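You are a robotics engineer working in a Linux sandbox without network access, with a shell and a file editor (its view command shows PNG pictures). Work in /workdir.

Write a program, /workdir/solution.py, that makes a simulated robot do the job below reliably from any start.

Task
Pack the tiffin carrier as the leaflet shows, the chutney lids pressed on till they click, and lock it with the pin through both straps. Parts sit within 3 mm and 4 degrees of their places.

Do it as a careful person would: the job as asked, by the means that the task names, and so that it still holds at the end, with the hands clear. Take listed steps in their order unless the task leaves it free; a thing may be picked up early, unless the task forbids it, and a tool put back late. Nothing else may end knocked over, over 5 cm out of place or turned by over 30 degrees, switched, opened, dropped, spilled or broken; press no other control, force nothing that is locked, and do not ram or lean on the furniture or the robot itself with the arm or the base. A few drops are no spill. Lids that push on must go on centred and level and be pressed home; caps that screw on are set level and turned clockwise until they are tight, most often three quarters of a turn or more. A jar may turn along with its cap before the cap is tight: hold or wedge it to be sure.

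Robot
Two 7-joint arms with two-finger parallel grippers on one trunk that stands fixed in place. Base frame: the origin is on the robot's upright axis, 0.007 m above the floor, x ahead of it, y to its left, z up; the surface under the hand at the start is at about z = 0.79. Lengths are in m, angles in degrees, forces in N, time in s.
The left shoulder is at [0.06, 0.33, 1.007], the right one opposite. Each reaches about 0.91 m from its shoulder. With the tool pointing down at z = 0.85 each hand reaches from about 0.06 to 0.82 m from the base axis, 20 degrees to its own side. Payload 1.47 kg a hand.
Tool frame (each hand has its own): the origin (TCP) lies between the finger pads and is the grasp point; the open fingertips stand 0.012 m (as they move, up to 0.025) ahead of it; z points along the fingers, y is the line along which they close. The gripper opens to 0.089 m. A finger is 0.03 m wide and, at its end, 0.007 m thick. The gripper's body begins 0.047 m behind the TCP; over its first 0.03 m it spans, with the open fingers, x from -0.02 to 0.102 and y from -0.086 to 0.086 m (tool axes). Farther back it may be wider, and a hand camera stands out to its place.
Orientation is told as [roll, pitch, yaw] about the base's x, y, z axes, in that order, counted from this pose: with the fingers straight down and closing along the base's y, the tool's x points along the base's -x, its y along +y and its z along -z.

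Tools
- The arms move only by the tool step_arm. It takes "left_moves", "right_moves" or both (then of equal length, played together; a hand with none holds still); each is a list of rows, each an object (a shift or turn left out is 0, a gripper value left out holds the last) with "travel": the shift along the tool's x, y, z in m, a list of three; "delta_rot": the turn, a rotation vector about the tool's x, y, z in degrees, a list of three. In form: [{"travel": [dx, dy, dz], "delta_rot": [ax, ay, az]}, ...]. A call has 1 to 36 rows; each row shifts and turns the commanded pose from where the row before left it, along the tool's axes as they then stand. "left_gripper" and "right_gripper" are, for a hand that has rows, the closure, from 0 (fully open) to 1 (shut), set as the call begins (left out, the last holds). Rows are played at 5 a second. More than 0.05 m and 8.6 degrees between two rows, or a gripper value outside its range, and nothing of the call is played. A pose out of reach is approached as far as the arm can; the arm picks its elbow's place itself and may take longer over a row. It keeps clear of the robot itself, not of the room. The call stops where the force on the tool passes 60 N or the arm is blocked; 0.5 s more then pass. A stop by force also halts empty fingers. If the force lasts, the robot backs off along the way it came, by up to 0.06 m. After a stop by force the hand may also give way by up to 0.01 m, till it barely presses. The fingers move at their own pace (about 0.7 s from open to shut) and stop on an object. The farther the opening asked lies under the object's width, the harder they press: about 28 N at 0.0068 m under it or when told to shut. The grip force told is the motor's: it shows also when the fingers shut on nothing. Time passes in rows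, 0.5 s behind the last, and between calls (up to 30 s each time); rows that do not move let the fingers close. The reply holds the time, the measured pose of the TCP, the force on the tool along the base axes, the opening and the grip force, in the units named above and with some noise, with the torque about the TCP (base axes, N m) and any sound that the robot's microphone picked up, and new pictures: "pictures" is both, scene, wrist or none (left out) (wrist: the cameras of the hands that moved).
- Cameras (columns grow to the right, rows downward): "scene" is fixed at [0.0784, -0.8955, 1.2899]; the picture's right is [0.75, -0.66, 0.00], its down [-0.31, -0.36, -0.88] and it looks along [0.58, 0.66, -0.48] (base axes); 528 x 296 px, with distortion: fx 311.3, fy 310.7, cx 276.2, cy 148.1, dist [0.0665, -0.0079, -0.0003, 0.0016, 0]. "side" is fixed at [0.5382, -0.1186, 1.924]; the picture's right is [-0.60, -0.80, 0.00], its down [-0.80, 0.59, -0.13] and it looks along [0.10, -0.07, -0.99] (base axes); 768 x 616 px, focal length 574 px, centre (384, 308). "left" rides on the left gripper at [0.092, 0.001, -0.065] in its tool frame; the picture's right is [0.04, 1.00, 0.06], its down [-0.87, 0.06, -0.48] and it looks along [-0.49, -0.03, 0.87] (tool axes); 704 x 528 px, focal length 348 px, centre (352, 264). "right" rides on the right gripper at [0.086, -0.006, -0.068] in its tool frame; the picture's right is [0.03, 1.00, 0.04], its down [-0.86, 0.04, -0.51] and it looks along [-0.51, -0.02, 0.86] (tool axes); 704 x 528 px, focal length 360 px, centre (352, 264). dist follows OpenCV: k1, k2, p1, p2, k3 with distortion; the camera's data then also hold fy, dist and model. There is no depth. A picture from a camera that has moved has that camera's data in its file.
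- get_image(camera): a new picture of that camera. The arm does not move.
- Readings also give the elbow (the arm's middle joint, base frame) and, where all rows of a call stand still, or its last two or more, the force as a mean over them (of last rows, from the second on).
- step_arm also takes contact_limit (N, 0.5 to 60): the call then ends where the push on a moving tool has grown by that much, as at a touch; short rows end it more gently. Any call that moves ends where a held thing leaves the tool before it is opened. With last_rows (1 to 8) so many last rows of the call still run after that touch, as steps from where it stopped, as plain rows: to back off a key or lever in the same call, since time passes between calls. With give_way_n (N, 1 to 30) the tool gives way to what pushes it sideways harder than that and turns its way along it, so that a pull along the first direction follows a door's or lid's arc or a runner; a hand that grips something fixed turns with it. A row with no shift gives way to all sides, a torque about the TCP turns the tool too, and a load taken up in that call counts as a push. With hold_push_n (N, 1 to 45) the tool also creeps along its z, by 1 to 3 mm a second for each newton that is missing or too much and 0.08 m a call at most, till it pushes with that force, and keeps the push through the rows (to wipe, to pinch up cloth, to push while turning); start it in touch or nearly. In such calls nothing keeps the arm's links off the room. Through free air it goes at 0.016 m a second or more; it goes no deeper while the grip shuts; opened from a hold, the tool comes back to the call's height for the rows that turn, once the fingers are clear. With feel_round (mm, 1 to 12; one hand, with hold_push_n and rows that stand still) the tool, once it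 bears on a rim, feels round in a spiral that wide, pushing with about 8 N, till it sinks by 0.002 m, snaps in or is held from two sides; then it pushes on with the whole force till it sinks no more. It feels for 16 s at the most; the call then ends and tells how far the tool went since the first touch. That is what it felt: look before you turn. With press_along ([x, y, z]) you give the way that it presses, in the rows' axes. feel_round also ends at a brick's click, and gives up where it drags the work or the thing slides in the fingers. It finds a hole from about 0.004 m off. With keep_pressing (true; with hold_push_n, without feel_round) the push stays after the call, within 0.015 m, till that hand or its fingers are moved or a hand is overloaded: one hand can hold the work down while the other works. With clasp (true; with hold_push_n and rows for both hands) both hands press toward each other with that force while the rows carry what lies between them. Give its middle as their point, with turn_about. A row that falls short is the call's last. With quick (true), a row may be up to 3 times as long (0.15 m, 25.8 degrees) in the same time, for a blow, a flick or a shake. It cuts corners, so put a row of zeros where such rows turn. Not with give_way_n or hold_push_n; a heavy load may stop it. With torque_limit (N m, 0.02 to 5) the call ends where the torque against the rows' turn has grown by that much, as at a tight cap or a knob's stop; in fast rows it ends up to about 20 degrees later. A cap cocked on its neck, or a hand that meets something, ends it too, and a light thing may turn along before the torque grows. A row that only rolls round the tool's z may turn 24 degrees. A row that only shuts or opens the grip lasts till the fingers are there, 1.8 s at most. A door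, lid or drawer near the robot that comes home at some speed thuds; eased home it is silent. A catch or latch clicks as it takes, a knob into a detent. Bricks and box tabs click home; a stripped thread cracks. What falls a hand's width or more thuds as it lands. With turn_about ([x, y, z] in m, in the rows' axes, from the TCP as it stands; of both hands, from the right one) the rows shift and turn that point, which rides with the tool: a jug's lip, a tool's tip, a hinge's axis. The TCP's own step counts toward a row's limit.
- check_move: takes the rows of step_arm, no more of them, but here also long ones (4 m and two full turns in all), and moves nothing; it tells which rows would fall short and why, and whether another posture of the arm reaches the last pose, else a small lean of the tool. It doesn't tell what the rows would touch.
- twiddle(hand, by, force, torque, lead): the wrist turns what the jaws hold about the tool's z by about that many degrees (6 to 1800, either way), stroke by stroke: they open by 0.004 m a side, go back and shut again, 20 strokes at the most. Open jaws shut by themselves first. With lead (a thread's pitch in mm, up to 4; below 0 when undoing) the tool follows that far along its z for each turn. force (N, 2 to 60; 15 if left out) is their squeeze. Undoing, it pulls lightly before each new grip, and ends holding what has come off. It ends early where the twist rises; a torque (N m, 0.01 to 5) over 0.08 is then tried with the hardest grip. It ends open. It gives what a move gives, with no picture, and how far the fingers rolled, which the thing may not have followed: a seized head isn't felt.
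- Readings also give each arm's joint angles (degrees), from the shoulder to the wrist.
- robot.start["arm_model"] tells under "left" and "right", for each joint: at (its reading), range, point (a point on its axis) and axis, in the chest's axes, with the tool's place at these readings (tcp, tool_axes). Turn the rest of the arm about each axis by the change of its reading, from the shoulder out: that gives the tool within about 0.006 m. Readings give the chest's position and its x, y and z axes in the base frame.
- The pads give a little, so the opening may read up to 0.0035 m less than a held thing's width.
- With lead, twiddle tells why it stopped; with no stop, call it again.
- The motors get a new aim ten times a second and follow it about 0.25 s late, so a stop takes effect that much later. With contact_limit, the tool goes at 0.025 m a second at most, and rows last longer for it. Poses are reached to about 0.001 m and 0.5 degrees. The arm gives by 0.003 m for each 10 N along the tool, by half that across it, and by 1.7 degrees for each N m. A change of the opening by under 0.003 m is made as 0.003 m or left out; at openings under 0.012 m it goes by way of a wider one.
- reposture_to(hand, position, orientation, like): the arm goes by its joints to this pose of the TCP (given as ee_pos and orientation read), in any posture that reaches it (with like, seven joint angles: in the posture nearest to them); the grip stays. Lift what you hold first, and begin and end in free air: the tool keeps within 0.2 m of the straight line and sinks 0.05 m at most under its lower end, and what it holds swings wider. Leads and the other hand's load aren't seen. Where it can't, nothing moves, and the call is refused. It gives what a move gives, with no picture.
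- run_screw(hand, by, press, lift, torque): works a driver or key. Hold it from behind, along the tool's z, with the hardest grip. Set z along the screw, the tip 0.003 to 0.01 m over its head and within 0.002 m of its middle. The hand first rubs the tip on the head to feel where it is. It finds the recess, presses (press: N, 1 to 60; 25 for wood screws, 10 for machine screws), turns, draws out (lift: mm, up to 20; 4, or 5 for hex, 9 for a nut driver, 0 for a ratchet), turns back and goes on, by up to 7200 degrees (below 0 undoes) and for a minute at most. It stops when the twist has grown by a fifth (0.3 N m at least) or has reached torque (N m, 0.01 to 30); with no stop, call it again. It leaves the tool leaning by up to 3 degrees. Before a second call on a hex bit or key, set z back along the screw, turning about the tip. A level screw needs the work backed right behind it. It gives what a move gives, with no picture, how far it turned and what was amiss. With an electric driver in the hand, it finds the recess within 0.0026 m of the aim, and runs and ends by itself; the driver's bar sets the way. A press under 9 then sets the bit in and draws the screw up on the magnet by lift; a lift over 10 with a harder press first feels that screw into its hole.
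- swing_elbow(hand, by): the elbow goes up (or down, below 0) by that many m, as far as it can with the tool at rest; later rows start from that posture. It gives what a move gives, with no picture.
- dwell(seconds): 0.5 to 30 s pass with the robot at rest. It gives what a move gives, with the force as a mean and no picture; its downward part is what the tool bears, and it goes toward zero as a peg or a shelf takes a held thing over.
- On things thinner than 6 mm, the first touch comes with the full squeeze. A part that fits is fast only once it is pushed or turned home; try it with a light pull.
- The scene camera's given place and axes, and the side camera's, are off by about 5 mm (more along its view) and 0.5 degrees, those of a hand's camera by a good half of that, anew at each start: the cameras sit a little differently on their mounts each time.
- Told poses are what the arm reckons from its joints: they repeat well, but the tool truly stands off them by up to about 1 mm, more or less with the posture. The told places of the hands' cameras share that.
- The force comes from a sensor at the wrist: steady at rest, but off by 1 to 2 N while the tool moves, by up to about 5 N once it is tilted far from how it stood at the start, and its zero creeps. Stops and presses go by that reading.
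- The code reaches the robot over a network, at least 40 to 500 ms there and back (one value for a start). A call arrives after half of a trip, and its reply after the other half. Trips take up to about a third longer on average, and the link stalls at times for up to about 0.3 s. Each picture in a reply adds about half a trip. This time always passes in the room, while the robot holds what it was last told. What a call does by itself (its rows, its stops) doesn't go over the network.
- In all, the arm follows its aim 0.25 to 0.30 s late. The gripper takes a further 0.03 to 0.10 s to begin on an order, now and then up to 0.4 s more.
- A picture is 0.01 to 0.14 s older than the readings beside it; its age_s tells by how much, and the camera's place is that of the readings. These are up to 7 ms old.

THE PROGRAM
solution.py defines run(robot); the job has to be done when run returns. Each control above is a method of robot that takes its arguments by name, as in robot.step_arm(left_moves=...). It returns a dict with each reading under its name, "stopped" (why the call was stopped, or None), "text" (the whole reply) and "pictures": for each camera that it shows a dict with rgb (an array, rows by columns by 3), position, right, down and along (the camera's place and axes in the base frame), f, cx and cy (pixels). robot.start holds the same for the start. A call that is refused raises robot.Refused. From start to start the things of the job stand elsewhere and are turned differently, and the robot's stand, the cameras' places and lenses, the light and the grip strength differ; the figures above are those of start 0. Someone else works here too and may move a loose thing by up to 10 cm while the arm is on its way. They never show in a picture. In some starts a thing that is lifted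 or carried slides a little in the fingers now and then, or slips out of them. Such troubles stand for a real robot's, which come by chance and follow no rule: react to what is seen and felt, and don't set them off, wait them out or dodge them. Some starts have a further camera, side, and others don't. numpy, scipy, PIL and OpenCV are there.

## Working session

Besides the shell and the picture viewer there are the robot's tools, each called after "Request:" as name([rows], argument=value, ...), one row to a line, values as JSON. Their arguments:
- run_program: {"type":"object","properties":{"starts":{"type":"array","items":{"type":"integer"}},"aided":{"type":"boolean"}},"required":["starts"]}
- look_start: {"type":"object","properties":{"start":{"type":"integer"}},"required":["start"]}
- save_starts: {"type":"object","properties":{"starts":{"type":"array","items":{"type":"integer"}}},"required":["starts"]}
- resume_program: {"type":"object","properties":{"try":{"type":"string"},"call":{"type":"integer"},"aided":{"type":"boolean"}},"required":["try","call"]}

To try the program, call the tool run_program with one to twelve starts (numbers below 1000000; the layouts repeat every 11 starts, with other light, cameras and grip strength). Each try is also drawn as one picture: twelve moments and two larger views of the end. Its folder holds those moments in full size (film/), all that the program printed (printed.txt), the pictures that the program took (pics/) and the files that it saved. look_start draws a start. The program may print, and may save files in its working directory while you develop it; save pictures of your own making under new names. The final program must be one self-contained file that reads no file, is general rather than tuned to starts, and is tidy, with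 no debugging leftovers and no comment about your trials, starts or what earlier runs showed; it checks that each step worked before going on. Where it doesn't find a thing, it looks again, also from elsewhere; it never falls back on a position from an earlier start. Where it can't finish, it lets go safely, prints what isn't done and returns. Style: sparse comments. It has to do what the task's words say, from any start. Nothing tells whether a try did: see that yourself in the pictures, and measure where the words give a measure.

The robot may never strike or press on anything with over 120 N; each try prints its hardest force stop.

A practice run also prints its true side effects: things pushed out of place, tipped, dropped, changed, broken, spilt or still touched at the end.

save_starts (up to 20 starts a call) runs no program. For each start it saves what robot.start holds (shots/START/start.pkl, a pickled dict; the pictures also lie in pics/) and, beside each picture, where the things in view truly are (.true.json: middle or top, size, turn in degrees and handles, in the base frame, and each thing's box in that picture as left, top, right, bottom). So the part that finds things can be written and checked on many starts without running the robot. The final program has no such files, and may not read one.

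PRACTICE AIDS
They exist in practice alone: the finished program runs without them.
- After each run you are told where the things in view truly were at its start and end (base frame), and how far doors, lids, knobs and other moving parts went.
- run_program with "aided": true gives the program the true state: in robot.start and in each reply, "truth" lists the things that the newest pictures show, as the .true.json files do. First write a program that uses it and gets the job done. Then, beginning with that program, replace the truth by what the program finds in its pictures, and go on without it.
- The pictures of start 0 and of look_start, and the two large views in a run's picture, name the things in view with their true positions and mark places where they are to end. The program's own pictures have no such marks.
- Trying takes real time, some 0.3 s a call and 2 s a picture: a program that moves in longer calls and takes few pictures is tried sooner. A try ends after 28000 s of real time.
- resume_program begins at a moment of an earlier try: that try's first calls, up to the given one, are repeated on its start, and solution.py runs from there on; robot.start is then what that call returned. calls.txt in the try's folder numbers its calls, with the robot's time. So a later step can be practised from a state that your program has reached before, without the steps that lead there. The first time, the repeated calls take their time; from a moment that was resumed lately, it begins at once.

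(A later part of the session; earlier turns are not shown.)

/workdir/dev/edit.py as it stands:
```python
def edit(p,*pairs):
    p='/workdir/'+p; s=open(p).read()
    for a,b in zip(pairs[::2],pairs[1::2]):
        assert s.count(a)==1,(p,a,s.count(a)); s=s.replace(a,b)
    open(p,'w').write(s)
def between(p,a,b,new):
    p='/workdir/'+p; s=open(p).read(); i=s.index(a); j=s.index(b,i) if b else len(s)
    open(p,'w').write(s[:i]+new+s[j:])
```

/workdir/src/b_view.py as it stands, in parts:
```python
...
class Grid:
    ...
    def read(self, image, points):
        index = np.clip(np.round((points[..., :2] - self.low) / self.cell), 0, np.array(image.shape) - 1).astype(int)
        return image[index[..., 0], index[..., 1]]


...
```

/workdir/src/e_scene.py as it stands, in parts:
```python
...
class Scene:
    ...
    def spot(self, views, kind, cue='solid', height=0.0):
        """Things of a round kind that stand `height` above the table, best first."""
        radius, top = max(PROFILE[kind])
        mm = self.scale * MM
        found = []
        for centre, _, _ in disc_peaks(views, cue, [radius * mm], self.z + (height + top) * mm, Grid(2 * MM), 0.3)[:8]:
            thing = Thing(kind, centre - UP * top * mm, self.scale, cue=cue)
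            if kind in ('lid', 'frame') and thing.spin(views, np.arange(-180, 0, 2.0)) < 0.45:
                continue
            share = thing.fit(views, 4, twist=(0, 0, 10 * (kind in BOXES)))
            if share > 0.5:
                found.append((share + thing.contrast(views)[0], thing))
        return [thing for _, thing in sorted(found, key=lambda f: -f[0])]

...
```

```bash
cd /workdir && cat src/d_arm.py src/g_hands.py
```

```text
class Snag(Exception):
    """A step did not go as planned; it may be tried again after a fresh look."""


def facing_and_tilt(R):
    tilt = swing(-UP, R[:, 2])
    return bearing(turn(-tilt) @ R[:, 0]), tilt


class Arm:
    def __init__(self, robot, readings, name):
        self.robot, self.readings, self.name = robot, readings, name
        self.side = 1 if name == 'left' else -1
        self.shoulder = np.array(readings['chest position']) + [0.06, 0.33 * self.side, 0]
        self.lens = Lens()
        self.load, self.hold, self.gripped, self.origin = None, None, None, None
        self.heard = ''
        self.view = None
        self.aim = self.p, self.R

    @property
    def p(self):
        return self.readings[self.name + '_ee_pos'] + self.lens.error[6:]

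    @property
    def R(self):
        return Rotation.from_euler('xyz', self.readings[self.name + '_orientation'], degrees=True).as_matrix() @ DOWN

    @property
    def width(self):
        return self.readings[self.name + '_gripper_width']

    @property
    def squeeze(self):
        return self.readings[self.name + '_grasp_force']

    @property
    def force(self):
        return np.array(self.readings.get(self.name + '_mean force') or self.readings[self.name + '_wrist_force'], float)

    @property
    def moment(self):
        return np.array(self.readings[self.name + '_moment'], float)

    @property
    def holding(self):
        return bool(self.load) and self.width > 0.5 * self.gripped[0] and self.squeeze > 0.3 * self.gripped[1]

    @property
    def wound(self):
        """How far the shoulder has turned away from the plain, elbow-up posture."""
        return abs(self.readings[self.name + '_joint angles'][0] + self.side * self.azimuth(self.p, self.R))

    @property
    def clicked(self):
        return 'snap' in self.heard or 'click' in self.heard

    def slack(self, p, R):
        """How far a pose lies inside the arm's reach."""
        wrist = p - 0.247 * R[:, 2] - self.shoulder
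        along = wrist @ R[:, 2]
        return 0.649 - np.hypot(along, np.sqrt(np.maximum(norm(wrist) ** 2 - along ** 2, 0)) - 0.076)

    def azimuth(self, p, R):
        return bearing(p - 0.247 * R[:, 2] - self.shoulder)

    def twist(self, p, R):
        """The turn of the last joint from its middle; it cannot pass 180."""
        return wrap(facing_and_tilt(R)[0] - self.azimuth(p, R))

    def within_reach(self, p, R):
        for _ in range(40):
            short = 0.008 - self.slack(p, R)
            if short < 0.5 * MM:
                break
            p = p - short * heading(self.azimuth(p, R))
        return p

    def line(self, start, goal, step=0.04, angle=8.0):
        """Poses along a straight line, turning the way that the last joint allows."""
        (a, b), tilts = ([self.azimuth(*e) + self.twist(*e) for e in (start, goal)],
                         [facing_and_tilt(e[1])[1] for e in (start, goal)])
        sweep = 1.1 * abs(b - a) + norm(tilts[1] - tilts[0])
        count = max(1, math.ceil(norm(goal[0] - start[0]) / step), math.ceil(sweep / angle))
        return [(start[0] + (goal[0] - start[0]) * f, turn(tilts[0] + (tilts[1] - tilts[0]) * f) @ hand_axes(a + (b - a) * f))
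                for f in np.arange(1, count + 1) / count]

    def note(self, reply):
        self.readings.pop(self.name + '_mean force', None)
        self.readings.update(reply)
        self.heard += str(reply.get('heard') or '')
        if self.load:
            self.load.p, self.load.R = self.p + self.R @ self.hold[0], self.R @ self.hold[1]

    def take(self, thing):
        """From now on the thing rides with the tool, as it stands now."""
        if thing is not self.load:
            self.gripped, self.origin = (self.width, self.squeeze), (thing.p, thing.R)
        self.load, self.hold = thing, (self.R.T @ (thing.p - self.p), self.R.T @ thing.R)

    def putting(self, p, R, rise=0.0):
        """The tool pose that puts the load at this pose, or `rise` above it."""
        axes = R @ self.hold[1].T
        return p - axes @ self.hold[0] + UP * rise, axes

    def play(self, poses, width=None, rest=0, pressing=False, **options):
        """Moves through the poses; returns why it stopped early, or None."""
        (p, R), rows, stopped = self.aim, [], None
        for p1, R1 in poses:
            count = max(1, math.ceil(norm(p1 - p) / 0.049), math.ceil(norm(turn_of(R.T @ R1)) / 8.5))
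            shift, spin = (p1 - p) / count, turn_of(R.T @ R1) / count
            for _ in range(count):
                rows.append({'travel': (R.T @ shift).tolist(), 'delta_rot': spin.tolist()})
                p, R = p + shift, R @ turn(spin)
        rows += [{'travel': [0, 0, 0]}] * rest
        if width is not None:
            options[self.name + '_gripper'] = float(np.clip(1 - width / OPEN, 0, 1))
        while rows and not stopped:
            self.note(self.robot.step_arm(**{self.name + '_moves': rows[:36]}, **options))
            rows, stopped = rows[36:], self.readings['stopped']
        # Rows add to the pose last commanded, which the readings only hint at.
        trust = min(0.25 + 4 * norm(p - self.aim[0]), 0.8) if norm(self.p - p) < 3 * MM else 1
        trust = 1 if stopped else 0 if pressing else trust
        self.aim = p + trust * (self.p - p), turn(trust * turn_of(self.R @ R.T)) @ R
        if self.load and not self.holding:
            # The fingers may yet close on it again.
            self.note(self.robot.dwell(seconds=1.5))
            raise Snag('the %s slipped in the fingers' % self.load.kind)
        if poses and 'left the tool' in (stopped or ''):
            gaps = [norm(p - self.p) + norm(turn_of(R @ self.R.T)) / 300 for p, R in poses]
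            return self.play(poses[np.argmin(gaps):], width, rest, pressing, **options)
        return stopped

    def go(self, p, R=None, step=0.04, **options):
        return self.play(self.line(self.aim, (p, self.aim[1] if R is None else R), step), **options)

    def shift(self, by, **options):
        return self.go(self.aim[0] + by, **options)

    def grip(self, width):
        self.play([], width, rest=1)

    def look(self):
        self.play([], rest=1, pictures='wrist')
        self.view = View(self.readings['pictures'][self.name], self.lens, self.p, self.R, self.width)
        return self.view

    def chain(self, angles):
        """The tool's pose and the joints' points and axes at these joint angles."""
        model, chest = self.robot.start['arm_model'][self.name], self.robot.start['chest position']
        R, shift, points, axes = np.array(self.robot.start['chest axes'], float).T, np.array(chest, float), [], []
        for point, axis, change in zip(np.array(model['point']), unit(np.array(model['axis'])), angles - model['at']):
            points.append(R @ point + shift)
            axes.append(R @ axis)
            R = R @ turn(axis * change)
            shift = points[-1] - R @ point
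        return R @ model['tcp'] + shift, R @ np.transpose(model['tool_axes']), np.array(points), np.array(axes)

    def unwind(self, p, R):
        """Goes to a pose with the elbow up and the last joint near its middle."""
        angles = np.array([-self.side * self.azimuth(p, R), 0, 0, 90, 0, 70, 0])
        for _ in range(80):
            p1, R1, points, axes = self.chain(angles)
            J = np.vstack([np.cross(axes, p1 - points).T, 0.3 * axes.T])
            miss = np.r_[p - p1, 0.3 * np.radians(turn_of(R @ R1.T))]
            change = np.degrees(J.T @ np.linalg.solve(J @ J.T + 1e-4 * np.eye(6), miss))
            angles += change / max(1, abs(change).max() / 10)
        orientation = Rotation.from_matrix(R @ DOWN).as_euler('xyz', degrees=True)
        self.note(self.robot.reposture_to(hand=self.name, position=p.tolist(), orientation=orientation.tolist(),
                                          like=angles.tolist()))
        self.aim = self.p, self.R


# Where the leaflet puts things, in mm at scale 1: x runs to the right-hand strap, y away from the reader.
TIN_FEET, TIN_FLOOR, LID_FOOT, CAP_FOOT = (4.5, 44.6), 3.6, 85.0, 17.1
IDLI_PLACES = [heading(a) * 28 for a in (90, 210, 330)]
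POT_PLACES = {'red pot': Y * 26.5, 'green pot': -Y * 26.5}
# The gap behind the pin's head; how far out the pin is before the first strap, in it, before the second and in that.
PIN_GAP, PIN_CLEAR, PIN_STAGES = 3.7, 153, (131, 22, 7)
HARDEST_PRESS = 51
MOST_SNAGS = 12
PARTS = collections.Counter({'frame': 1, 'tin': 2, 'lid': 1, 'dish': 1, 'red pot': 1, 'green pot': 1, 'cap': 2, 'pin': 1, 'idli': 3})
# How a load may shift (mm) and turn (degrees): along the pads, across them and upward. Pots and the pin mirror too much for that.
PLAY = {'tin': ((2, 0.15, 2), (1, 0.5, 0.1)), 'frame': ((4, 1, 8), (3, 6, 2)), 'lid': ((2, 0.7, 8), (5, 5, 0.5)),
        'cap': ((0.3, 0.15, 2), (0, 0.2, 0)), 'idli': ((0.3, 0.15, 2), (0, 0.2, 0))}
SURVEY = ((0.44, 0.52, 1.22, 0, 46), (0.66, 0.38, 1.2, 0, 24), (0.62, 0.06, 1.2, -15, 27), (0.45, 0.16, 1.22, -10, 46))


class Hands:
    """Looking, picking up and putting down."""

    def __init__(self, robot):
        readings = dict(robot.start)
        self.arms = [Arm(robot, readings, name) for name in ('left', 'right')]
        self.scene = Scene()
        self.planner = Planner(self.scene)
        self.calibrated = False

    def other(self, arm):
        return self.arms[arm is self.arms[0]]

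    @staticmethod
    def rest_pose(arm):
        return np.array([0.40, 0.46 * arm.side, 1.22]), hand_axes(15 * arm.side, 20)

    def travel(self, arm, p, R, width=None):
        for _ in range(2):
            if self.scene.things:
                stopped = arm.play(self.planner.route(arm, p, R, arm.width if width is None else width), width)
            else:
                stopped = arm.go(p, R, width=width)
            if stopped:
                raise Snag('the %s arm was stopped: %s' % (arm.name, stopped))
            if norm(arm.p - p) < 0.012:
                return
        raise Snag('the %s arm does not reach' % arm.name)

    def withdraw(self, arm):
        if norm(arm.p - self.rest_pose(arm)[0]) > 0.02:
            self.travel(arm, *self.rest_pose(arm))
        if arm.wound > 12:
            arm.unwind(*self.rest_pose(arm))

    def get_ready(self):
        for arm in self.arms:
            arm.play([(arm.p * FLAT + UP * max(1.14, arm.p[2]), arm.R)])
        for arm in sorted(self.arms, key=lambda a: -a.side * a.p[1]):
            arm.unwind(*self.rest_pose(arm))

    def sweep(self, offset=0.0):
        """Pictures of the whole table from both hands."""
        views = []
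        for arm in self.arms:
            self.withdraw(self.other(arm))
            for x, y, z, facing, lean in SURVEY:
                R = hand_axes(facing * arm.side, lean)
                self.travel(arm, arm.within_reach(np.array([x - offset, (y + offset) * arm.side, z]), R), R, 0.014)
                views.append(arm.look())
            arm.lens.learn_table(views[-len(SURVEY):])
        return views

    def learn_cameras(self, views):
        """Finds how the cameras truly sit, by looking at the rims from all sides."""
        rings = carrier_rings(views)
        self.scene.gauge(rings)
        self.scene.take_stock(views, PARTS, [])
        closer = []
        for arm in self.arms[::-1]:
            self.withdraw(self.other(arm))
            ring = min(rings, key=lambda r: norm(r.p - arm.shoulder))
            rim = ring.world(heading(np.arange(0, 360, 15)) * 59)
            for facing, lean in ((-130, -5), (-45, 30), (50, 0), (135, 25)):
                axes = [hand_axes(bearing(ring.p - arm.shoulder) + facing, lean - less) for less in (0, 15, 30)]
                self.travel(arm, *self.planner.viewpoint(arm, rim, axes, axes[0] @ unit(UP - 0.4 * X), 0.27), OPEN)
                closer.append(arm.look())
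        calibrate(views + closer, rings)
        self.scene.gauge(rings)
        for arm in self.arms:
            arm.aim = arm.p, arm.R
        self.calibrated = True

    def view_of(self, arm, points, direction=-UP, distance=0.22, beside=None):
        """Moves the arm's camera to where it sees the points, keeping off the arm `beside`, and looks."""
        toward = bearing(points.mean(0) - arm.shoulder)
        axes = [arm.R] + [hand_axes(toward + a, lean) for a in range(-150, 151, 30) for lean in (-20, 0, 15, 30, 45)]
        self.travel(arm, *self.planner.viewpoint(arm, points, axes, direction, distance, beside))
        view = arm.look()
        for box in finger_boxes(beside.width) + HAND_BOXES if beside else []:
            view.paint(view.clear, corners(box) @ beside.R.T + beside.p, 0, 4)
        return view

    @staticmethod
    def refit(thing, view):
        """Corrects the place of a thing that should be about where it was last seen."""
        twin = copy.copy(thing)
        twin.seek([view], 14)
        share = twin.fit([view], 3, twist=(0, 0, 10 * (thing.kind in BOXES)))
        if 0.15 < share < 0.5:
            # Where the table is not behind it, its outline is an edge all the same.
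            twin.cue = 'any'
            share = twin.fit([view], 1.2, (1, 1, 0)) - 0.1
        if share >= 0.5:
            thing.p, thing.R = twin.p, twin.R
        return share >= 0.5

    def resight(self, thing, view):
        if not self.refit(thing, view):
            raise Snag('the %s is not where it was' % thing.kind)

    def pick(self, thing, plan, lift=0.012):
        arm, grasp, (_, axes), _ = plan
        axes = thing.R.T @ axes
        opening = grasp.width + SPARE[thing.kind][thing.packed] * MM
        self.withdraw(self.other(arm))
        if arm.wound > 60:
            self.withdraw(arm)

        def pose(rise=0.0):
            return thing.p + thing.R @ axes @ grasp.p + UP * rise, thing.R @ axes @ grasp.R

        rise = 0.11 if thing.kind in ('tin', 'lid') else 0.08
        p, R = pose(rise)
        self.travel(arm, arm.within_reach(p - R[:, 1] * R[2, 1] * rise, R), R, opening)
        self.resight(thing, arm.look())
        self.travel(arm, *pose(min(thing.hull[:, 2].max(), 0.035) + 0.01))
        if copy.copy(thing).fit([arm.look()], 2, (3, 3, 0)) < 0.25:
            raise Snag('the %s is not where it was' % thing.kind)
        if thing.kind == 'pin':
            self.refit(thing, arm.view)
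        if arm.go(*pose(), contact_limit=3) and arm.p[2] > pose()[0][2] + 2.5 * MM:
            raise Snag('the fingers met something at the %s' % thing.kind)
        if thing.kind == 'idli':
            arm.grip(grasp.width - 3 * MM)
            if arm.squeeze < 2:
                arm.grip(grasp.width + 2 * MM)
                arm.grip(grasp.width - 4 * MM)
            held = arm.squeeze > 0.8
        else:
            arm.grip(grasp.width - 6 * MM if thing.kind == 'pot' else 0)
            held = arm.squeeze > 5 and -min(4 * MM, 0.6 * grasp.width) < arm.width - grasp.width < 3 * MM
        if not held:
            arm.grip(opening)
            raise Snag('the fingers missed the %s' % thing.kind)
        thing.p, thing.R = thing.p + arm.R[:, 1] * (arm.R[:, 1] @ (arm.p - pose()[0])), thing.R @ axes
        arm.take(thing)
        arm.shift(UP * lift)
        return arm

    @staticmethod
    def check_load(arm):
        """Looks at how the load sits in the fingers; returns the view, with the load masked."""
        view, load = arm.look(), arm.load
        across = unit(arm.R[:, 1] * FLAT)
        about = arm.p + arm.R[:, 2] * 0.018, np.transpose([np.cross(across, UP), across, UP])
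        found = [(0.4, load)]
        for k in range(4 * (load.kind in PLAY)):
            twin = copy.copy(load)
            twin.p, twin.cue = load.p - UP * 3 * k * MM, 'any'
            found.append((twin.fit([view], 3, *PLAY[load.kind], about) - 0.03 * min(k, 2), twin))
        best = max(found, key=lambda f: f[0])[1]
        load.p, load.R = best.p, best.R
        arm.take(load)
        view.hide(load)
        return view

    @staticmethod
    def lower(arm, p, R):
        """Lets the load down to a pose till it bears; returns how far above that it stopped."""
        kind = arm.load.kind
        limit = 4 if kind in ('tin', 'lid', 'frame') else 2.5
        p, R = arm.putting(p, R)
        near = p + UP * {'cap': 11, 'idli': 4, 'pot': 4}.get(kind, 8) * arm.load.scale * MM
        if arm.p[2] < near[2] + 2 * MM or not arm.go(near, R, contact_limit=limit):
            arm.go(near, R)
            arm.go(p - UP * (0.5 if kind == 'idli' else 7) * MM, R, step=2 * MM, contact_limit=limit)
        return arm.p[2] - p[2]

    @staticmethod
    def let_go(arm):
        load, arm.load = arm.load, None
        arm.grip(grasps_of(load)[0].width + SPARE[load.kind][1] * MM)
        arm.go(arm.within_reach(arm.p + UP * 0.045, arm.R), step=0.015)

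    def set_down(self, arm, p, R):
        """Lowers the load onto a flat place; one that lands early may have slid in the fingers."""
        for _ in range(3):
            if self.lower(arm, p, R) < (3 if arm.load.kind in PLAY else 15) * MM:
                return
            self.check_load(arm)
            if arm.load.outline_points()[:, 2].min() - p[2] < 4 * MM:
                return
            arm.shift(UP * 8 * MM)
        raise Snag('something is under the %s' % arm.load.kind)

    def put_down(self, arm, pose):
        thing = arm.load
        self.travel(arm, *arm.putting(*pose, 0.03))
        self.check_load(arm)
        self.set_down(arm, *pose)
        self.let_go(arm)
        thing.p, thing.R = pose

    def move(self, thing, poses):
        """Takes a thing to one of these poses, if a hand can."""
        plan = self.planner.choose(self.arms, thing, poses, 0.03)
        if plan:
            self.put_down(self.pick(thing, plan), plan[3])
        return bool(plan)

    def set_aside(self, thing, avoid):
        """Puts a thing where it is out of the way and easy to take; food stays in its dish."""
        dishes = [dish for dish in self.scene.all('dish') if dish.footprint_distance(thing.p) < 0]
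        if dishes:
            poses = alike(thing.kind, dishes[0].p * FLAT + UP * thing.p[2], thing.R)
        else:
            poses = self.planner.free_poses(self.arms, thing, avoid)
        if not self.move(thing, poses):
            raise Snag('the %s cannot be got at' % thing.kind)

    def free_hands(self):
        """Puts back what the hands still hold and takes them clear of the table."""
        if not self.scene.things:
            self.get_ready()
            return
        for arm in sorted(self.arms, key=lambda a: a.holding):
            load = arm.load
            with contextlib.suppress(Snag):
                if arm.holding and not load.packed:
                    self.put_down(arm, arm.origin)
            if arm.holding:
                arm.go(arm.p * FLAT + UP * self.scene.z, contact_limit=3)
            if arm.load:
                self.let_go(arm)
            if load and load.packed:
                load.p, load.R = arm.origin
            arm.go(arm.within_reach(arm.p * FLAT + UP * max(arm.p[2], self.scene.z + 0.2), arm.R))
            self.withdraw(arm)
```

```bash
cd /workdir && cat src/f_plan.py; cat dev/build.sh dev/common.py dev/check.py; cat /tmp/t10.py /tmp/t11.py
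```

```text
Grasp = collections.namedtuple('Grasp', 'p R width cost')
# Per kind, in mm: how much wider than the thing the fingers stand when they come, and when they leave.
SPARE = {'tin': (18, 12), 'frame': (20, 14), 'lid': (24, 16), 'pin': (13, 13), 'pot': (12, 5), 'cap': (12, 5), 'idli': (7, 4)}
BERTH = 0.022


def grasps_of(thing):
    """Ways to hold a thing, as tool poses in its axes."""
    mm, kind = thing.scale * MM, thing.kind
    width = {'tin': 3 * mm + 2 * MM, 'frame': 3 * mm, 'lid': 13 * mm, 'pin': 12.5 * mm,
             'pot': 43 * mm, 'cap': 49.5 * mm, 'idli': 43.7 * mm}[kind]
    if kind == 'tin':
        ways = [(0, 0, 0, Y * k * (57.5 * mm - 0.8 * MM) + UP * (44.5 * mm - 11 * MM), 11) for k in (-1, 1)]
    elif kind == 'frame':
        ways = [(facing, 0, 0, X * k * 62.5 * mm + UP * (STRAP_TOP * mm - 16 * MM), 16) for k in (-1, 1) for facing in (-90, 90)]
    elif kind == 'lid':
        ways = [(0, side, 0, UP * HANDLE_HEIGHT * mm, 12) for side in (0, -12, 12, -24, 24, -36, 36)]
    elif kind == 'pin':
        ways = [(facing, side, 0, X * max(2 * MM, 17 * MM - PIN_HEAD * mm), None)
                for facing in (180, 0) for side in range(-18, 19, 3)]
    else:
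        shifts = (0, -3, 3, -6, 6, -9, 9) if kind == 'idli' else (0, -6, 6)
        ways = [(0, 0, shift, UP * {'pot': 20, 'cap': 7, 'idli': 10.5}[kind] * mm, None) for shift in shifts]
    grasps, leans = [], (0, 7, 14, 21, 29, 37, 45, -7, -14, -21, -29, -37) + (3.5, 10.5, 17.5) * (kind == 'idli')
    for (facing, side, shift, centre, depth), lean in itertools.product(ways, leans):
        R = hand_axes(facing, lean, side)
        centre = centre + R[:, 0] * shift * MM
        if depth is None:
            lowest = {'pot': 8 * MM, 'cap': 2 * MM, 'idli': 2.5 * MM, 'pin': 0.8 * MM - 6 * mm}[kind]
            corner = 15 * MM * abs(R[2, 0]) + (width / 2 + 7 * MM) * abs(R[2, 1])
            depth = (centre[2] - corner - lowest) / -R[2, 2] / MM
        if depth > 1:
            cost = (abs(lean) + 1.5 * abs(side)) / 45 + abs(shift) / 25 + (max(0, 5 - depth) / 4 + (facing == 0)) * (kind == 'pin')
            grasps.append(Grasp(centre + R[:, 2] * (depth * MM - tip_length(width)), R, width, cost))
    return sorted(grasps, key=lambda g: g.cost)


def alike(kind, p, R):
    """The poses that are as good as this one, the part being symmetric."""
    step = {'lid': 180, 'frame': 360, 'pin': 360, 'idli': 5}.get(kind, 10)
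    return [(p, R @ turn(UP * yaw)) for yaw in range(0, 360, step)]


class Planner:
    def __init__(self, scene):
        self.scene = scene

    @property
    def above_parts(self):
        return self.scene.z + 0.06 * self.scene.scale

    def gap(self, p, R, width, ignore=(), spacing=7 * MM):
        points, least = hand_points(round(width / MM), spacing)
        points = points @ R.T + p
        above = points[least > MM, 2].min() - self.scene.z - 5 * MM
        return min(above, np.min(self.scene.clearance(points, ignore) - least))

    def best_pose(self, arm, thing, grasp, poses, spare, rise, floor=-math.inf):
        """Of these poses of the thing, the one that suits the arm and the grasp best, and its merit up to 2."""
        options = []
        for pose in poses:
            p, R = pose[0] + pose[1] @ grasp.p, pose[1] @ grasp.R
            slack = min(arm.slack(p, R), arm.slack(p + UP * rise, R))
            if slack > 8 * MM and abs(arm.twist(p, R)) < 158:
                options.append((min(slack / 0.05, 1) - max(0, abs(arm.twist(p, R)) - 60) / 400, p, R, pose))
        best = floor, None
        for ease, p, R, pose in sorted(options, key=lambda o: -o[0]):
            if ease + 1 <= best[0]:
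                break
            gap = self.gap(p, R, grasp.width + spare * MM, [thing])
            merit = ease + 1 - 3 * math.exp(-gap / (3 * MM))
            if gap > -1.5 * MM and merit > best[0]:
                best = merit, pose
        return best

    def choose(self, arms, thing, goals, rise):
        """The arm, grasp and the thing's poses for taking it to one of the goals, or None."""
        best, plan = -math.inf, None
        come, leave = SPARE[thing.kind]
        starts, tall = alike(thing.kind, thing.p, thing.R), min(thing.hull[:, 2].max(), 0.035) + 0.01
        for grasp, arm in itertools.product(grasps_of(thing), arms):
            need = best + grasp.cost + 0.02
            there, start = self.best_pose(arm, thing, grasp, starts, leave if thing.packed else come, tall, need - 2)
            if start:
                here, goal = self.best_pose(arm, thing, grasp, goals, leave, rise, need - there)
                if goal:
                    best, plan = there + here - grasp.cost, (arm, grasp, start, goal)
        return plan

    def route(self, arm, p, R, width):
        """Poses from where the arm is to a goal, as low as keeps the hand and its load clear."""
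        body = hand_points(round(max(width, arm.width) / MM), 14 * MM)[0]
        if arm.load:
            body = np.r_[body, (arm.load.outline_points() - arm.p) @ arm.R]
        start, goal = (arm.p, arm.R), (p, R)

        def margin(stops):
            poses = [start] + [q for a, b in zip(stops, stops[1:]) for q in arm.line(a, b, 0.015, 6)]
            clouds = np.array([body @ R1.T + arm.within_reach(p1, R1) for p1, R1 in poses])
            gaps = self.scene.clearance(clouds, [arm.load]).min(1)
            way = np.r_[0, np.cumsum(norm(np.diff(clouds, axis=0) * FLAT).mean(1))]
            return np.min(gaps - np.minimum(BERTH, np.minimum(gaps[0] + way / 2, gaps[-1] + (way[-1] - way) / 2)))

        best = -math.inf, None
        low = max(arm.p[2], p[2])
        if norm((p - arm.p) * FLAT) > 0.05:
            low = max(low, self.above_parts - min((body @ Q[2]).min() for Q in (arm.R, R)))
        for back, z in itertools.product((0, 0.1, 0.2), np.arange(low, max(low, self.scene.z + 0.42) + 0.01, 0.025)):
            over = [(arm.within_reach(q * FLAT + UP * z, Q), Q) for q, Q in (start, goal)]
            aside = [(q - heading(arm.azimuth(q, Q)) * min(back, norm((q - arm.shoulder) * FLAT) - 0.36), Q) for q, Q in over]
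            stops = [start, over[0]] + aside * (back > 0) + [over[1], goal]
            found = margin(stops)
            if found > best[0] + MM:
                best = found, stops
            if best[0] > -2 * MM:
                break
        if best[0] < -0.024:
            raise Snag('the way is not clear')
        stops, pace = best[1], (0.03, 7) if arm.load else (0.045, 8.3)
        if arm.load and norm((p - arm.p) * FLAT) > 0.15:
            lower = self.drape(arm, body, stops)
            stops = lower if margin(lower) > min(best[0], 0) - 3 * MM else stops
        poses = [start]
        for a, b in zip(stops, stops[1:]):
            if norm(a[0] - b[0]) > 0.1 * MM or not np.allclose(a[1], b[1]):
                corner = len(poses) > 1 and unit(poses[-1][0] - poses[-2][0]) @ unit(b[0] - a[0]) < 0.7
                poses += poses[-1:] * int(corner) + [(arm.within_reach(*q), q[1]) for q in arm.line(a, b, *pace)]
        return poses[1:] + [goal] * 2

    def drape(self, arm, body, stops):
        """Lets the level part of a route down to just above what lies under it."""
        height = stops[1][0][2]
        level = [(p * FLAT + UP * height, R) for p, R in stops[:1] + stops[2:-2] + stops[-1:]]
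        poses = level[:1] + [q for a, b in zip(level, level[1:]) for q in arm.line(a, b, 0.025, 6)]
        clouds = np.array([body @ R.T + p for p, R in poses])
        drops = clouds[..., 2].min(1) - self.above_parts
        tight = drops > 0
        while tight.any():
            tight[tight] = self.scene.clearance((clouds - UP * drops[:, None, None])[tight], [arm.load]).min(1) < BERTH
            drops[tight] -= 0.012
            tight &= drops > 0
        drops = ndimage.minimum_filter1d(np.maximum(drops, 0), 3)
        for end in (0, -1):
            drops[end] = min(drops[end], height - stops[end][0][2])
        index = np.arange(len(drops))
        drops = np.min(drops + 0.05 * abs(index - index[:, None]), 1)
        return stops[:1] + [(p - UP * drop, R) for (p, R), drop in zip(poses, drops)] + stops[-1:]

    def viewpoint(self, arm, points, axes, direction, distance, beside=None):
        """A tool pose, with one of these axes, from which the camera sees the points along about that direction."""
        last = copy.copy(arm.view)
        last.width = arm.width
        last.refresh()
        carried = (arm.load.outline_points() - arm.p) @ arm.R if arm.load else np.zeros((1, 3))
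        last.paint(last.clear, carried @ last.R.T + last.p, 0, 5)
        clear = cv2.blur(last.clear, (41, 41), borderType=cv2.BORDER_CONSTANT) ** 2
        pixels = np.array(list(itertools.product(np.linspace(0.18, 0.82, 7), np.linspace(0.15, 0.75, 6)))) * clear.shape[::-1]
        rays = np.tile(unit(last.ray(pixels)) @ last.R, (3, 1))
        far = np.repeat([1, 1.25, 1.6], len(pixels))
        options = []
        for R in axes:
            ps = points.mean(0) - ((last.eye - last.p) @ last.R + rays * far[:, None] * distance) @ R.T
            seen = sample(clear, last.project((points - ps[:, None]) @ R @ last.R.T + last.p)).mean(1)
            merit = (5 * seen - 1.5 * norm(rays @ R.T - direction) - 0.8 * far - 1.5 * norm(ps - arm.p)
                     - norm(turn_of(R @ arm.R.T)) / 200)
            if arm.load:
                merit -= 12 * np.maximum(0.09 - self.scene.grid.read(self.scene.inland, ps + R @ carried.mean(0)), 0)
            options += [(m, p, R) for m, p, slack in zip(merit, ps, arm.slack(ps, R)) if slack > 0.012]
        border = np.max((hand_points(30, 14 * MM)[0] @ beside.R[1] + beside.p[1]) * arm.side) + 0.04 if beside else -math.inf
        for _, p, R in sorted(options, key=lambda o: -o[0]):
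            cloud = np.r_[hand_points(round(arm.width / MM), 14 * MM)[0], carried] @ R.T + p
            if (abs(arm.twist(p, R)) < 162 and cloud[:, 2].min() > self.scene.z + 0.02
                    and np.min(cloud[:, 1] * arm.side) > border and self.scene.clearance(cloud, [arm.load]).min() > 0.018):
                return p, R
        raise Snag('there is no place to look from')

    def free_poses(self, arms, thing, avoid):
        """Handy poses in which to put a thing down on the table, away from the point `avoid`."""
        scene = self.scene
        cells = scene.grid.points(scene.z + 2 * MM)
        room = np.min([scene.inland, scene.room[0], norm((cells - avoid) * FLAT) - STRAP_OUT * scene.scale * MM - 0.01]
                      + [other.footprint_distance(cells) for other in scene.things if other is not thing], 0)
        reaches = [np.maximum(norm((cells - a.shoulder) * FLAT), 0.6) for a in arms]
        far = np.min([r + max(0, norm((thing.p - a.shoulder) * FLAT) - 0.74) for r, a in zip(reaches, arms)], 0)
        far += 0.15 * norm(cells - thing.p) + (reaches[-1] if thing.kind == 'pin' else 0)
        poses = []
        for yaw in range(0, 360, 30):
            R = turn(UP * yaw) @ thing.R
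            spare = np.min([scene.grid.read(room, cells + point) for point in np.unique(thing.hull * FLAT, axis=0) @ R.T], 0)
            cost = np.where(spare > 0.014, far - np.minimum(spare, 0.035), np.inf)
            for _ in range(3):
                if np.isfinite(cost.min()):
                    spot = cells[np.unravel_index(cost.argmin(), cost.shape)]
                    poses.append((spot * FLAT + UP * thing.p[2], R))
                    cost[norm(cells - spot) < 0.1] = np.inf
        return poses

    def work_site(self, arms, frame):
        """Where the frame should stand for both hands to reach it, its turn there, and what is in the way."""
        scene, radius = self.scene, STRAP_OUT * self.scene.scale * MM
        cells = scene.grid.points(scene.z)
        fixed = np.min([scene.room[0]] + [dish.footprint_distance(cells) for dish in scene.all('dish')], 0)
        loose = [t for t in scene.things if t.kind not in ('frame', 'dish') and not t.packed]
        blocks = np.array([t.footprint_distance(cells) < radius + 0.016 for t in loose])
        far = np.max([norm((cells - a.shoulder) * FLAT) for a in arms], 0)
        cost = (np.maximum(far - 0.57, 0) / 0.07) ** 2 + blocks.sum(0) + np.maximum(0.16 - scene.room[9], 0) / 0.04
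        cost += np.maximum(radius + 0.035 - scene.inland, 0) / 0.03
        cost[(scene.inland < radius + 0.012) | (fixed < radius + 0.015)] = np.inf
        at = np.unravel_index(cost.argmin(), cost.shape)

        def pin_room(yaw):
            lane = cells[at] + (np.linspace(0, 240, 20)[:, None] * heading(yaw) + UP * HOLE_HEIGHT) * scene.scale * MM
            return min(scene.clearance(lane, scene.things).min(), 0.08) - abs(yaw + 90) / 3000

        return cells[at], max(range(-130, -49, 10), key=pin_room), [t for t, b in zip(loose, blocks) if b[at]]
#!/bin/sh
cd /workdir; cat src/[a-h]_*.py dev/dbg.py dev/dbg2.py > solution.py; for l in "$@"; do echo "$l" >> solution.py; done; python -m pyflakes solution.py 2>/dev/null | head; python -m py_compile solution.py
import glob,pickle,sys,time
for _f in sorted(glob.glob('/workdir/src/[a-y]_*.py')): exec(compile(open(_f).read(),_f,'exec'))
np.set_printoptions(precision=4,suppress=True,linewidth=200)
def load(run,n): return pickle.load(open(f'/workdir/runs/{run}/{n}.pkl','rb'))
def views_of(run,pat,lenses):
    out=[]
    for f in sorted(glob.glob(f'/workdir/runs/{run}/{pat}.pkl')):
        d=pickle.load(open(f,'rb')); v=View(d,lenses[d['hand']],d['p'],d['R'],d['w']); v.name=f.split('/')[-1][:-4]; v.truth=d['truth']; v.hand=d['hand']; out.append(v)
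    return out
def setup(run):
    lenses={'left':Lens(),'right':Lens()}
    S=views_of(run,'s_*',lenses)
    for l in lenses.values(): l.learn_table([v for v in S if v.lens is l])
    return lenses,S
def montage(ims,k=3,scale=.7,name='a'):
    ims=list(ims)
    while len(ims)%k: ims.append(ims[0]*0)
    M=np.vstack([np.hstack(ims[i:i+k]) for i in range(0,len(ims),k)])
    cv2.imwrite(f'/workdir/v/{name}.png',cv2.resize(M,None,fx=scale,fy=scale,interpolation=cv2.INTER_AREA))
def bgr(v): return np.clip(v.rgb[...,::-1],0,255).astype(np.uint8).copy()
NAME={'tin':'tiffin tin','lid':'tiffin lid','frame':'tiffin frame','cap':'chutney pot lid','idli':'idli','pin':'locking pin'}
def calibrated(k):
    run=f'007_start{k}'; lenses,S=setup(run); T=load(run,'truth'); C=views_of(run,'c_*',lenses)
    fr=T['tiffin frame'][0]; z0=fr['foot_top_z'][0]; s=fr['size'][0]/.128
    tr=[(n,t) for n in ('tin','lid','frame') for t in T[NAME[n]]]
    rings=[Thing('ring',np.r_[t['centre'][:2],z0+s*MM*PROFILE[n][0][1]],s) for n,t in tr]
    calibrate(S+C,rings)
    s=np.mean([r.scale*59/PROFILE[n][0][0] for r,(n,t) in zip(rings,tr)])
    z0=np.mean([r.p[2]-s*MM*PROFILE[n][0][1] for r,(n,t) in zip(rings,tr)])
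    return lenses,S,C,views_of(run,'h_*',lenses),T,z0,s
def draw(im,v,th,col=(0,255,255),zoom=1,org=(0,0)):
    for (P,_,_),cue in th.outlines(v):
        for u in v.project(th.world(P)): cv2.circle(im,tuple((((u-org+.5)*zoom-.5)*16).astype(int)),12,col,-1,cv2.LINE_AA,4)
    return im
def zoomed(v,ths,half=None,size=480):
    uv=np.concatenate([v.project(th.world(P)) for th in ths for (P,_,_),_ in th.outlines(v)]); uv=np.clip(uv,0,[703,527])
    c=((uv.min(0)+uv.max(0))/2).round(); half=half or int((uv.max(0)-uv.min(0)).max()*.55+8)
    im=cv2.resize(cv2.getRectSubPix(bgr(v),(2*half,2*half),(c[0]-.5,c[1]-.5)),(size,size),interpolation=cv2.INTER_CUBIC)
    for th in ths: draw(im,v,th,(255,0,255),size/2/half,c-half)
    return im
def vload(run,n,lenses=None):
    d=load(run,n if isinstance(n,str) else 'v%03d'%n); d['rgb']=cv2.imdecode(d['rgb'],1)
    if lenses: lens=lenses[d['hand']]
    else: lens=Lens(); vars(lens).update(d['lens']); lens.error=np.r_[d['err'],0,0,0][:9]
    v=View(d,lens,d['p'],d['R'],d['w']); v.truth=d['truth']; v.hand=d['hand']; v.name=str(n); return v
def survey_views(k):
    lenses={'left':Lens(),'right':Lens()}
    S=[vload(f'008_start{k}',i,lenses) for i in range(8)]
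    for l in lenses.values(): l.learn_table([v for v in S if v.lens is l])
    return lenses,S,load(f'007_start{k%11}','truth')
def state_of(run,n):
    d,lenses,done=load(run,'state%d'%n); sc=Scene(); th=d.pop('things'); d.pop('grid'); vars(sc).update(d)
    for t in th:
        T=Thing(t['kind'],t['p'],t['scale']); t.pop('hull'); vars(T).update(t); sc.things.append(T)
    return sc
def first_sweep(run):
    lenses={'left':Lens(),'right':Lens()}
    for i in (14,15,16,17,18,19,20,21,22,23,24,25,26,27,28,29,30,35,40,45,50,55):
        try: d=load(run,'v%03d'%i)
        except FileNotFoundError: break
        if d['err'].any(): lenses[d['hand']].error=d['err']
    S=[vload(run,i,lenses) for i in range(8)]
    for v in S: v.told_p=v.told_p+v.lens.error[6:]; v.refresh()
    for l in lenses.values(): l.learn_table([v for v in S if v.lens is l])
    n=min(int(f.split('state')[-1][:-4]) for f in glob.glob(f'/workdir/runs/{run}/state*.pkl'))
    old=state_of(run,n); sc=Scene(); sc.z,sc.scale=old.z,old.scale
    return sc,S
def sweeps(pat):
    import re
    for d in sorted(glob.glob('/workdir/runs/'+pat)):
        for m in re.finditer(r'> look_round.*?look v(\d+)',open(d+'/log.txt').read(),re.S): yield d.split('/')[-1],int(m.group(1))
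def sweep_at(run,n):
    sc,S=first_sweep(run)
    if n:
        S=[vload(run,n+i) for i in range(8)]
        for h in ('left','right'):
            H=[v for v in S if v.hand==h]; H[0].lens.learn_table(H)
            for v in H: v.lens=H[0].lens
    T=list({(u['name'],tuple(u['centre'])):u for v in S for u in v.truth or []}.values())
    sc.middle=norm(sc.grid.xy-(.62,-.05))<.3
    return sc,S,T
TN=dict(NAME,dish='steel idli dish'); TN.update({'red pot':'tomato chutney pot','green pot':'mint chutney pot'})
# end state of aided runs, from the truth of the last pictures
exec(open('/workdir/dev/common.py').read())
def errors(T):
    by=collections.defaultdict(list)
    for u in T: by[u['name']].append(u)
    f=by['tiffin frame'][0]; s=f['size'][0]/.128; fr=Thing('frame',np.r_[f['centre'][:2],f['foot_top_z'][0]],s,f['yaw'])
    loc=lambda u: fr.local(np.array(u['centre']))
    near=lambda n:[u for u in by[n] if norm(loc(u)[:2])<60]
    tins=sorted(near('tiffin tin'),key=lambda u:u['centre'][2]); out=[]
    def e(u,pl,par=None):
        a=min(norm((loc(u)-q)[:2]) for q in pl)*s; b=a if par is None else min(norm((loc(u)-loc(par)-q)[:2]) for q in pl)*s
        return ('%.1f'%a if par is None else '%.1f/%.1f'%(a,b))+'!'*int(max(a,b)>2.5)+('T%d!'%u['tilt'] if u['tilt']>2 else '')
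    out+=['tin']+[e(u,[0*X]) for u in tins]+['idli']+[e(u,IDLI_PLACES,tins[0]) for u in near('idli')]
    pots=near('tomato chutney pot')+near('mint chutney pot')
    out+=['pot']+[e(u,[POT_PLACES['red pot' if 'tomato' in u['name'] else 'green pot']],tins[-1]) for u in pots]
    out+=['cap']+['%.1f'%h+'!'*int(h>11.3) for h in [loc(u)[2]-loc(pots[0])[2] for u in near('chutney pot lid')]]
    for u in near('tiffin lid'): out+=['lid',e(u,[0*X]),'%.0f°'%wrap(u['yaw']-f['yaw'],180),'z%.1f'%loc(u)[2]]
    for u in near('locking pin'): out+=['pin',e(u,[8.2*X]),str(((loc(u)-[8.2,0,95.8])*s).round(1))]
    return ' '.join(out)
if __name__=='__main__':
  for run in sorted(r.split('/')[-1] for a in sys.argv[1:] for r in glob.glob(f'/workdir/runs/{a}*')):
    for f in sorted(glob.glob(f'/workdir/runs/{run}/v[0-9]*.pkl'))[::-1]:
        T=pickle.load(open(f,'rb'))['truth']
        if any(u['name']=='tiffin frame' for u in T): break
    print(run[:4]+run[9:],errors(T))
exec(open('/workdir/dev/common.py').read())
part=int(sys.argv[1]); out=[]; cnt=collections.Counter()
for i,(run,n) in enumerate(sweeps('01[78]_*')):
    cnt[run]+=1
    if i%2!=part or cnt[run]>4: continue
    sc,S,T=sweep_at(run,n); sc.map_table(S)
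    for name,args in [(nm,nm.split()[::-1]) for nm in PARTS if nm!='pin']+[('idli',('idli','on leaf',LEAF))]:
        for t in sc.spot(S,*args):
            if sc.grid.read(sc.inland,t.p)<-.04: continue
            u=min(T,key=lambda u:norm((u['centre']-t.p)[:2])+.004*(u['name']!=TN[name])); d=norm((u['centre']-t.p)[:2])
            per=[t.contrast([v])[0] for v in S if len(t.measure(v,MM)[0])>35]
            out.append((name+' '+t.cue,u['name']==TN[name] and d<.008,u['name'] if d<.05 else '-',copy.copy(t).fit(S,1.2),t.contrast(S)[0],min(per,default=0),run,n))
pickle.dump(out,open(f'/tmp/o{part}.pkl','wb'))
import pickle,collections
o=pickle.load(open('/tmp/o0.pkl','rb'))+pickle.load(open('/tmp/o1.pkl','rb'))
for k in sorted({r[0] for r in o}):
    T=sorted([r for r in o if r[0]==k and r[1]],key=lambda r:r[3]+r[4]); F={}
    for r in sorted([r for r in o if r[0]==k and not r[1]],key=lambda r:r[3]+r[4]): F[r[2]]=r
    print(k,len(T),'low:',*['%.2f/%.2f'%r[3:5] for r in T[:4]],'FALSE:',*['%s %.2f/%.2f'%r[2:5] for r in F.values()])
```

```bash
cd /workdir && cat > /tmp/e.py <<'EOF'
exec(open('/workdir/dev/edit.py').read())
edit('src/e_scene.py', """        found = []
        for centre, _, _ in disc_peaks""", """        # The foot of a bottle matches half the outline of a small white thing.
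        least, found = {'idli': 0.72, 'cap': 0.62}.get(kind, 0.5) if cue == 'solid' else 0.5, []
        for centre, _, _ in disc_peaks""", "            if share > 0.5:\n                found.append((share + thing", "            if share > least:\n                found.append((share + thing")
EOF
python /tmp/e.py && dev/build.sh "MOST_SNAGS = 8" && cat dev/dbg.py dev/dbg2.py | head -150; df -h /workdir | tail -1; du -sh runs
```

```text
import pickle as _pk, time as _time
_log = open('log.txt', 'w'); _n = [0, 0]
np.set_printoptions(precision=4, suppress=True, linewidth=200)
def LOG(*a): print(*a, file=_log, flush=True)
_look, _play, _note = Arm.look, Arm.play, Arm.note
def _dlook(self):
    v = _look(self); d = dict(self.readings['pictures'][self.name])
    v.truth = self.readings.get('truth'); v.name = 'v%03d' % _n[0]; _n[0] += 1
    d.update(truth=v.truth, hand=self.name, p=self.p, R=self.R, w=self.width, err=self.lens.error.copy(), lens=dict(vars(self.lens)))
    d['rgb'] = cv2.imencode('.png', d['rgb'])[1]
    _pk.dump(d, open(v.name + '.pkl', 'wb')); LOG('  [%d] look' % _n[1], v.name, self.name)
    return v
def _dnote(self, reply):
    _n[1] += 1; _note(self, reply)
    odd = {k: v for k, v in reply.items() if not k.startswith(('left_', 'right_', 'chest', 'stopped')) and 'joints allow' not in k and k not in ('text', 't', 'truth', 'pictures', 'heard')}
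    if odd: LOG('  ODD', odd, reply[self.name + '_joint angles'])
def _dplay(self, poses, width=None, rest=0, *a, **o):
    h0 = self.heard; r = 'RAISED'
    try:
        r = _play(self, poses, width, rest, *a, **o); return r
    finally:
        e = 'err %s %.1f' % (((self.p - poses[-1][0]) * 1e3).round(1), norm(turn_of(self.R @ poses[-1][1].T))) if poses else ''
        if 'pictures' not in o or r: LOG('  [%d] t%.0f %s n%d' % (_n[1], self.readings['t'], self.name[0], len(poses)), self.p, e, 'F', self.force.round(1), 'M', self.moment, 'w %.1f/%.1f' % (self.width * 1e3, self.squeeze), 'q7 ' + ','.join('%.0f' % q for q in self.readings[self.name + '_joint angles']), o.get('contact_limit', ''), 'TOUCH' if 'changed by as much' in (r or '') else (r or '')[:90], self.heard[len(h0):])
        if poses and not r and norm(self.p - poses[-1][0]) > .012 and not o.get('pressing'): LOG('  SHORT', self.readings['text'][:300].replace('\n', ' | '), self.readings[self.name + '_joint angles'])
Arm.look, Arm.play, Arm.note = _dlook, _dplay, _dnote
_unw = Arm.unwind
def _dunw(self, p, R):
    q = self.readings[self.name + '_joint angles']; _unw(self, p, R); LOG('  [%d] UNWIND' % _n[1], self.name, round(q[0]))
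Arm.unwind = _dunw


_N = dict(tin='tiffin tin', lid='tiffin lid', frame='tiffin frame', cap='chutney pot lid', idli='idli', pin='locking pin', red='tomato chutney pot', green='mint chutney pot', dish='steel idli dish')
_H = dict(tin=22.25, lid=23, frame=55.25, cap=5.35, idli=9.85, pot=12, dish=9.6)
def _vs(t, v):
    if not getattr(v, 'truth', None) or t.kind == 'ring': return ''
    c = t.world([-72.5, 0, 0] if t.kind == 'pin' else [0, 0, _H[t.kind]])
    T = [u for u in v.truth if u['name'] == _N.get(t.kind) or (t.kind == 'pot' and u['name'].endswith('pot'))]
    if not T: return 'no truth'
    u = min(T, key=lambda u: norm(np.array(u['centre']) - c))
    return 'TRUTH d %s tilt %.1f/%s' % (((c - u['centre']) * 1e3).round(1), norm(swing(UP, t.R[:, 2])), u['tilt'])
_fit = Thing.fit; _mute = []
def _dfit(self, views, *a, **k):
    p, R = self.p, self.R; r = _fit(self, views, *a, **k)
    if _mute: _mute.append(round(r, 2)); return r
    if len(views) < 3 and not _mute: LOG('    fit', self.kind, self.cue, '%.2f' % r, 'moved', ((self.p - p) * 1e3).round(1), turn_of(self.R @ R.T).round(1), _vs(self, views[-1]), views[-1].name)
    _pk.dump(([v.name for v in views], dict(vars(self)), p, R, a, k), _fits); _fits.flush()
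    return r
Thing.fit = _dfit; _fits = open('fits.pkl', 'wb')
def _show(x):
    if isinstance(x, Thing): return x.kind
    if isinstance(x, Arm): return x.name
    if isinstance(x, Grasp): return 'tilt%.0f' % norm(facing_and_tilt(x.R)[1])
    if isinstance(x, (tuple, list)): return '(' + ' '.join(map(_show, x[:3])) + ')'
    if isinstance(x, np.ndarray): return str(x.round(4)) if x.ndim == 1 else ''
    if isinstance(x, float): return '%.4f' % x
    return str(x) if isinstance(x, (str, int, np.bool_, Exception)) else ''
def _trace(cls, name):
    f = getattr(cls, name)
    def g(self, *a, **k):
        LOG('>', name, '[%d]' % _n[1], *map(_show, a))
        try: r = f(self, *a, **k)
        except Snag as e:
            LOG('< SNAG', name, e); raise
        if _show(r): LOG('<', name, _show(r))
        return r
    setattr(cls, name, g)
for _c in (Hands, Packer):
    for _k, _f in list(vars(_c).items()):
        if callable(_f) and not isinstance(_f, staticmethod) and _k not in ('__init__', 'other', 'travel', 'withdraw', 'packed', 'loose', 'top', 'carrier_points', 'place_at', 'refit', 'view_of', 'check_load', 'locate_carrier', 'steps', 'spare', 'resight', 'missing', 'pin_place', 'pin_out', 'look_down', 'unpack', 'leave', 'sweep', 'set_down', 'shift_carrier', 'nearest_arm', 'take_for', 'move'): _trace(_c, _k)
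def _static(cls, name):
    f = getattr(cls, name)
    def g(*a, **k):
        r = f(*a, **k); LOG('<', name, _show(r)); return r
    setattr(cls, name, staticmethod(g))
_static(Hands, 'lower')
_ld = Packer.look_down
def _dld(self, *a):
    _mute.append(0)
    try: v = _ld(self, *a)
    finally: sh = _mute[1:]; _mute.clear()
    T = [u for u in v.truth or [] if u['name'] == 'tiffin frame']
    LOG('    down', v.name, sh[:-13], 'play', ((self.top().p - self.frame.p) * 1e3)[:2].round(1), 'top', _vs(self.top(), v)[6:], 'frame %.2f' % self.frame.contrast([v])[0], _vs(self.frame, v)[6:-11], 'yaw %.1f' % self.frame.yaw, T[0]['yaw'] if T else '', 'eye', self.frame.local(v.eye).round())
    return v
Packer.look_down = _dld
_cl = Hands.check_load
def _dcl(arm):
    t = arm.load; p, R = t.p, t.R; _mute.append(0)
    try: v = _cl(arm)
    finally: sh = _mute[1:]; _mute.clear()
    LOG('    load', t.kind, sh, 'moved(tool)', ((t.p - p) @ arm.R * 1e3).round(1), (turn_of(t.R @ R.T) @ arm.R).round(1), _vs(t, v), v.name)
    _pk.dump(([v.name], dict(vars(t)), p, R, (0,) * 4, {}), _fits); _fits.flush()
    return v
Hands.check_load = staticmethod(_dcl)
def SAVE(job, done):
    _pk.dump((dict(vars(job.scene), things=[vars(t) for t in job.scene.things], grid=None), [vars(a.lens) for a in job.arms], (done, {k: job.scene.things.index(t) if t in job.scene.things else vars(t) for k, t in job.slots.items()})), open('state%d.pkl' % _n[1], 'wb')); LOG('STATE', _n[1], done)
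_steps = Packer.steps
RESUME = None
def _dsteps(self):
    skip = 0
    if RESUME:
        d, lenses, (skip, slots) = _pk.load(open(RESUME, 'rb')); th = d.pop('things'); d.pop('grid'); vars(self.scene).update(d)
        for t in th:
            T = Thing(t['kind'], t['p'], t['scale']); vars(T).update(t); self.scene.things.append(T)
        for k, t in slots.items():
            self.slots[k] = self.scene.things[t] if isinstance(t, int) else Thing(t['kind'], t['p'], t['scale'], cue=t['cue'])
        for a, l in zip(self.arms, lenses): vars(a.lens).update(l); a.aim = a.p, a.R; a.look()
        self.calibrated = True; self.frame = (self.packed('frame') or [None])[0]
        for name in ('free_hands', 'look_round'):
            setattr(self, name, lambda *a, name=name: delattr(self, name))
    def wrapped(k, name, f):
        def g():
            if k >= STOP_AT: return
            SAVE(self, k); LOG('=====', name); f()
        return g
    return [(name, wrapped(k, name, f)) for k, (name, f) in enumerate(_steps(self))][skip:]
Packer.steps = _dsteps; STOP_AT = 99; MOST_SNAGS = 4
_run = run
def run(robot):
    import traceback
    try: _run(robot)
    except Exception: LOG(traceback.format_exc()); print(traceback.format_exc()[-300:])
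/dev/vda        252G   11G   71G  13% /
8.9G	runs
```

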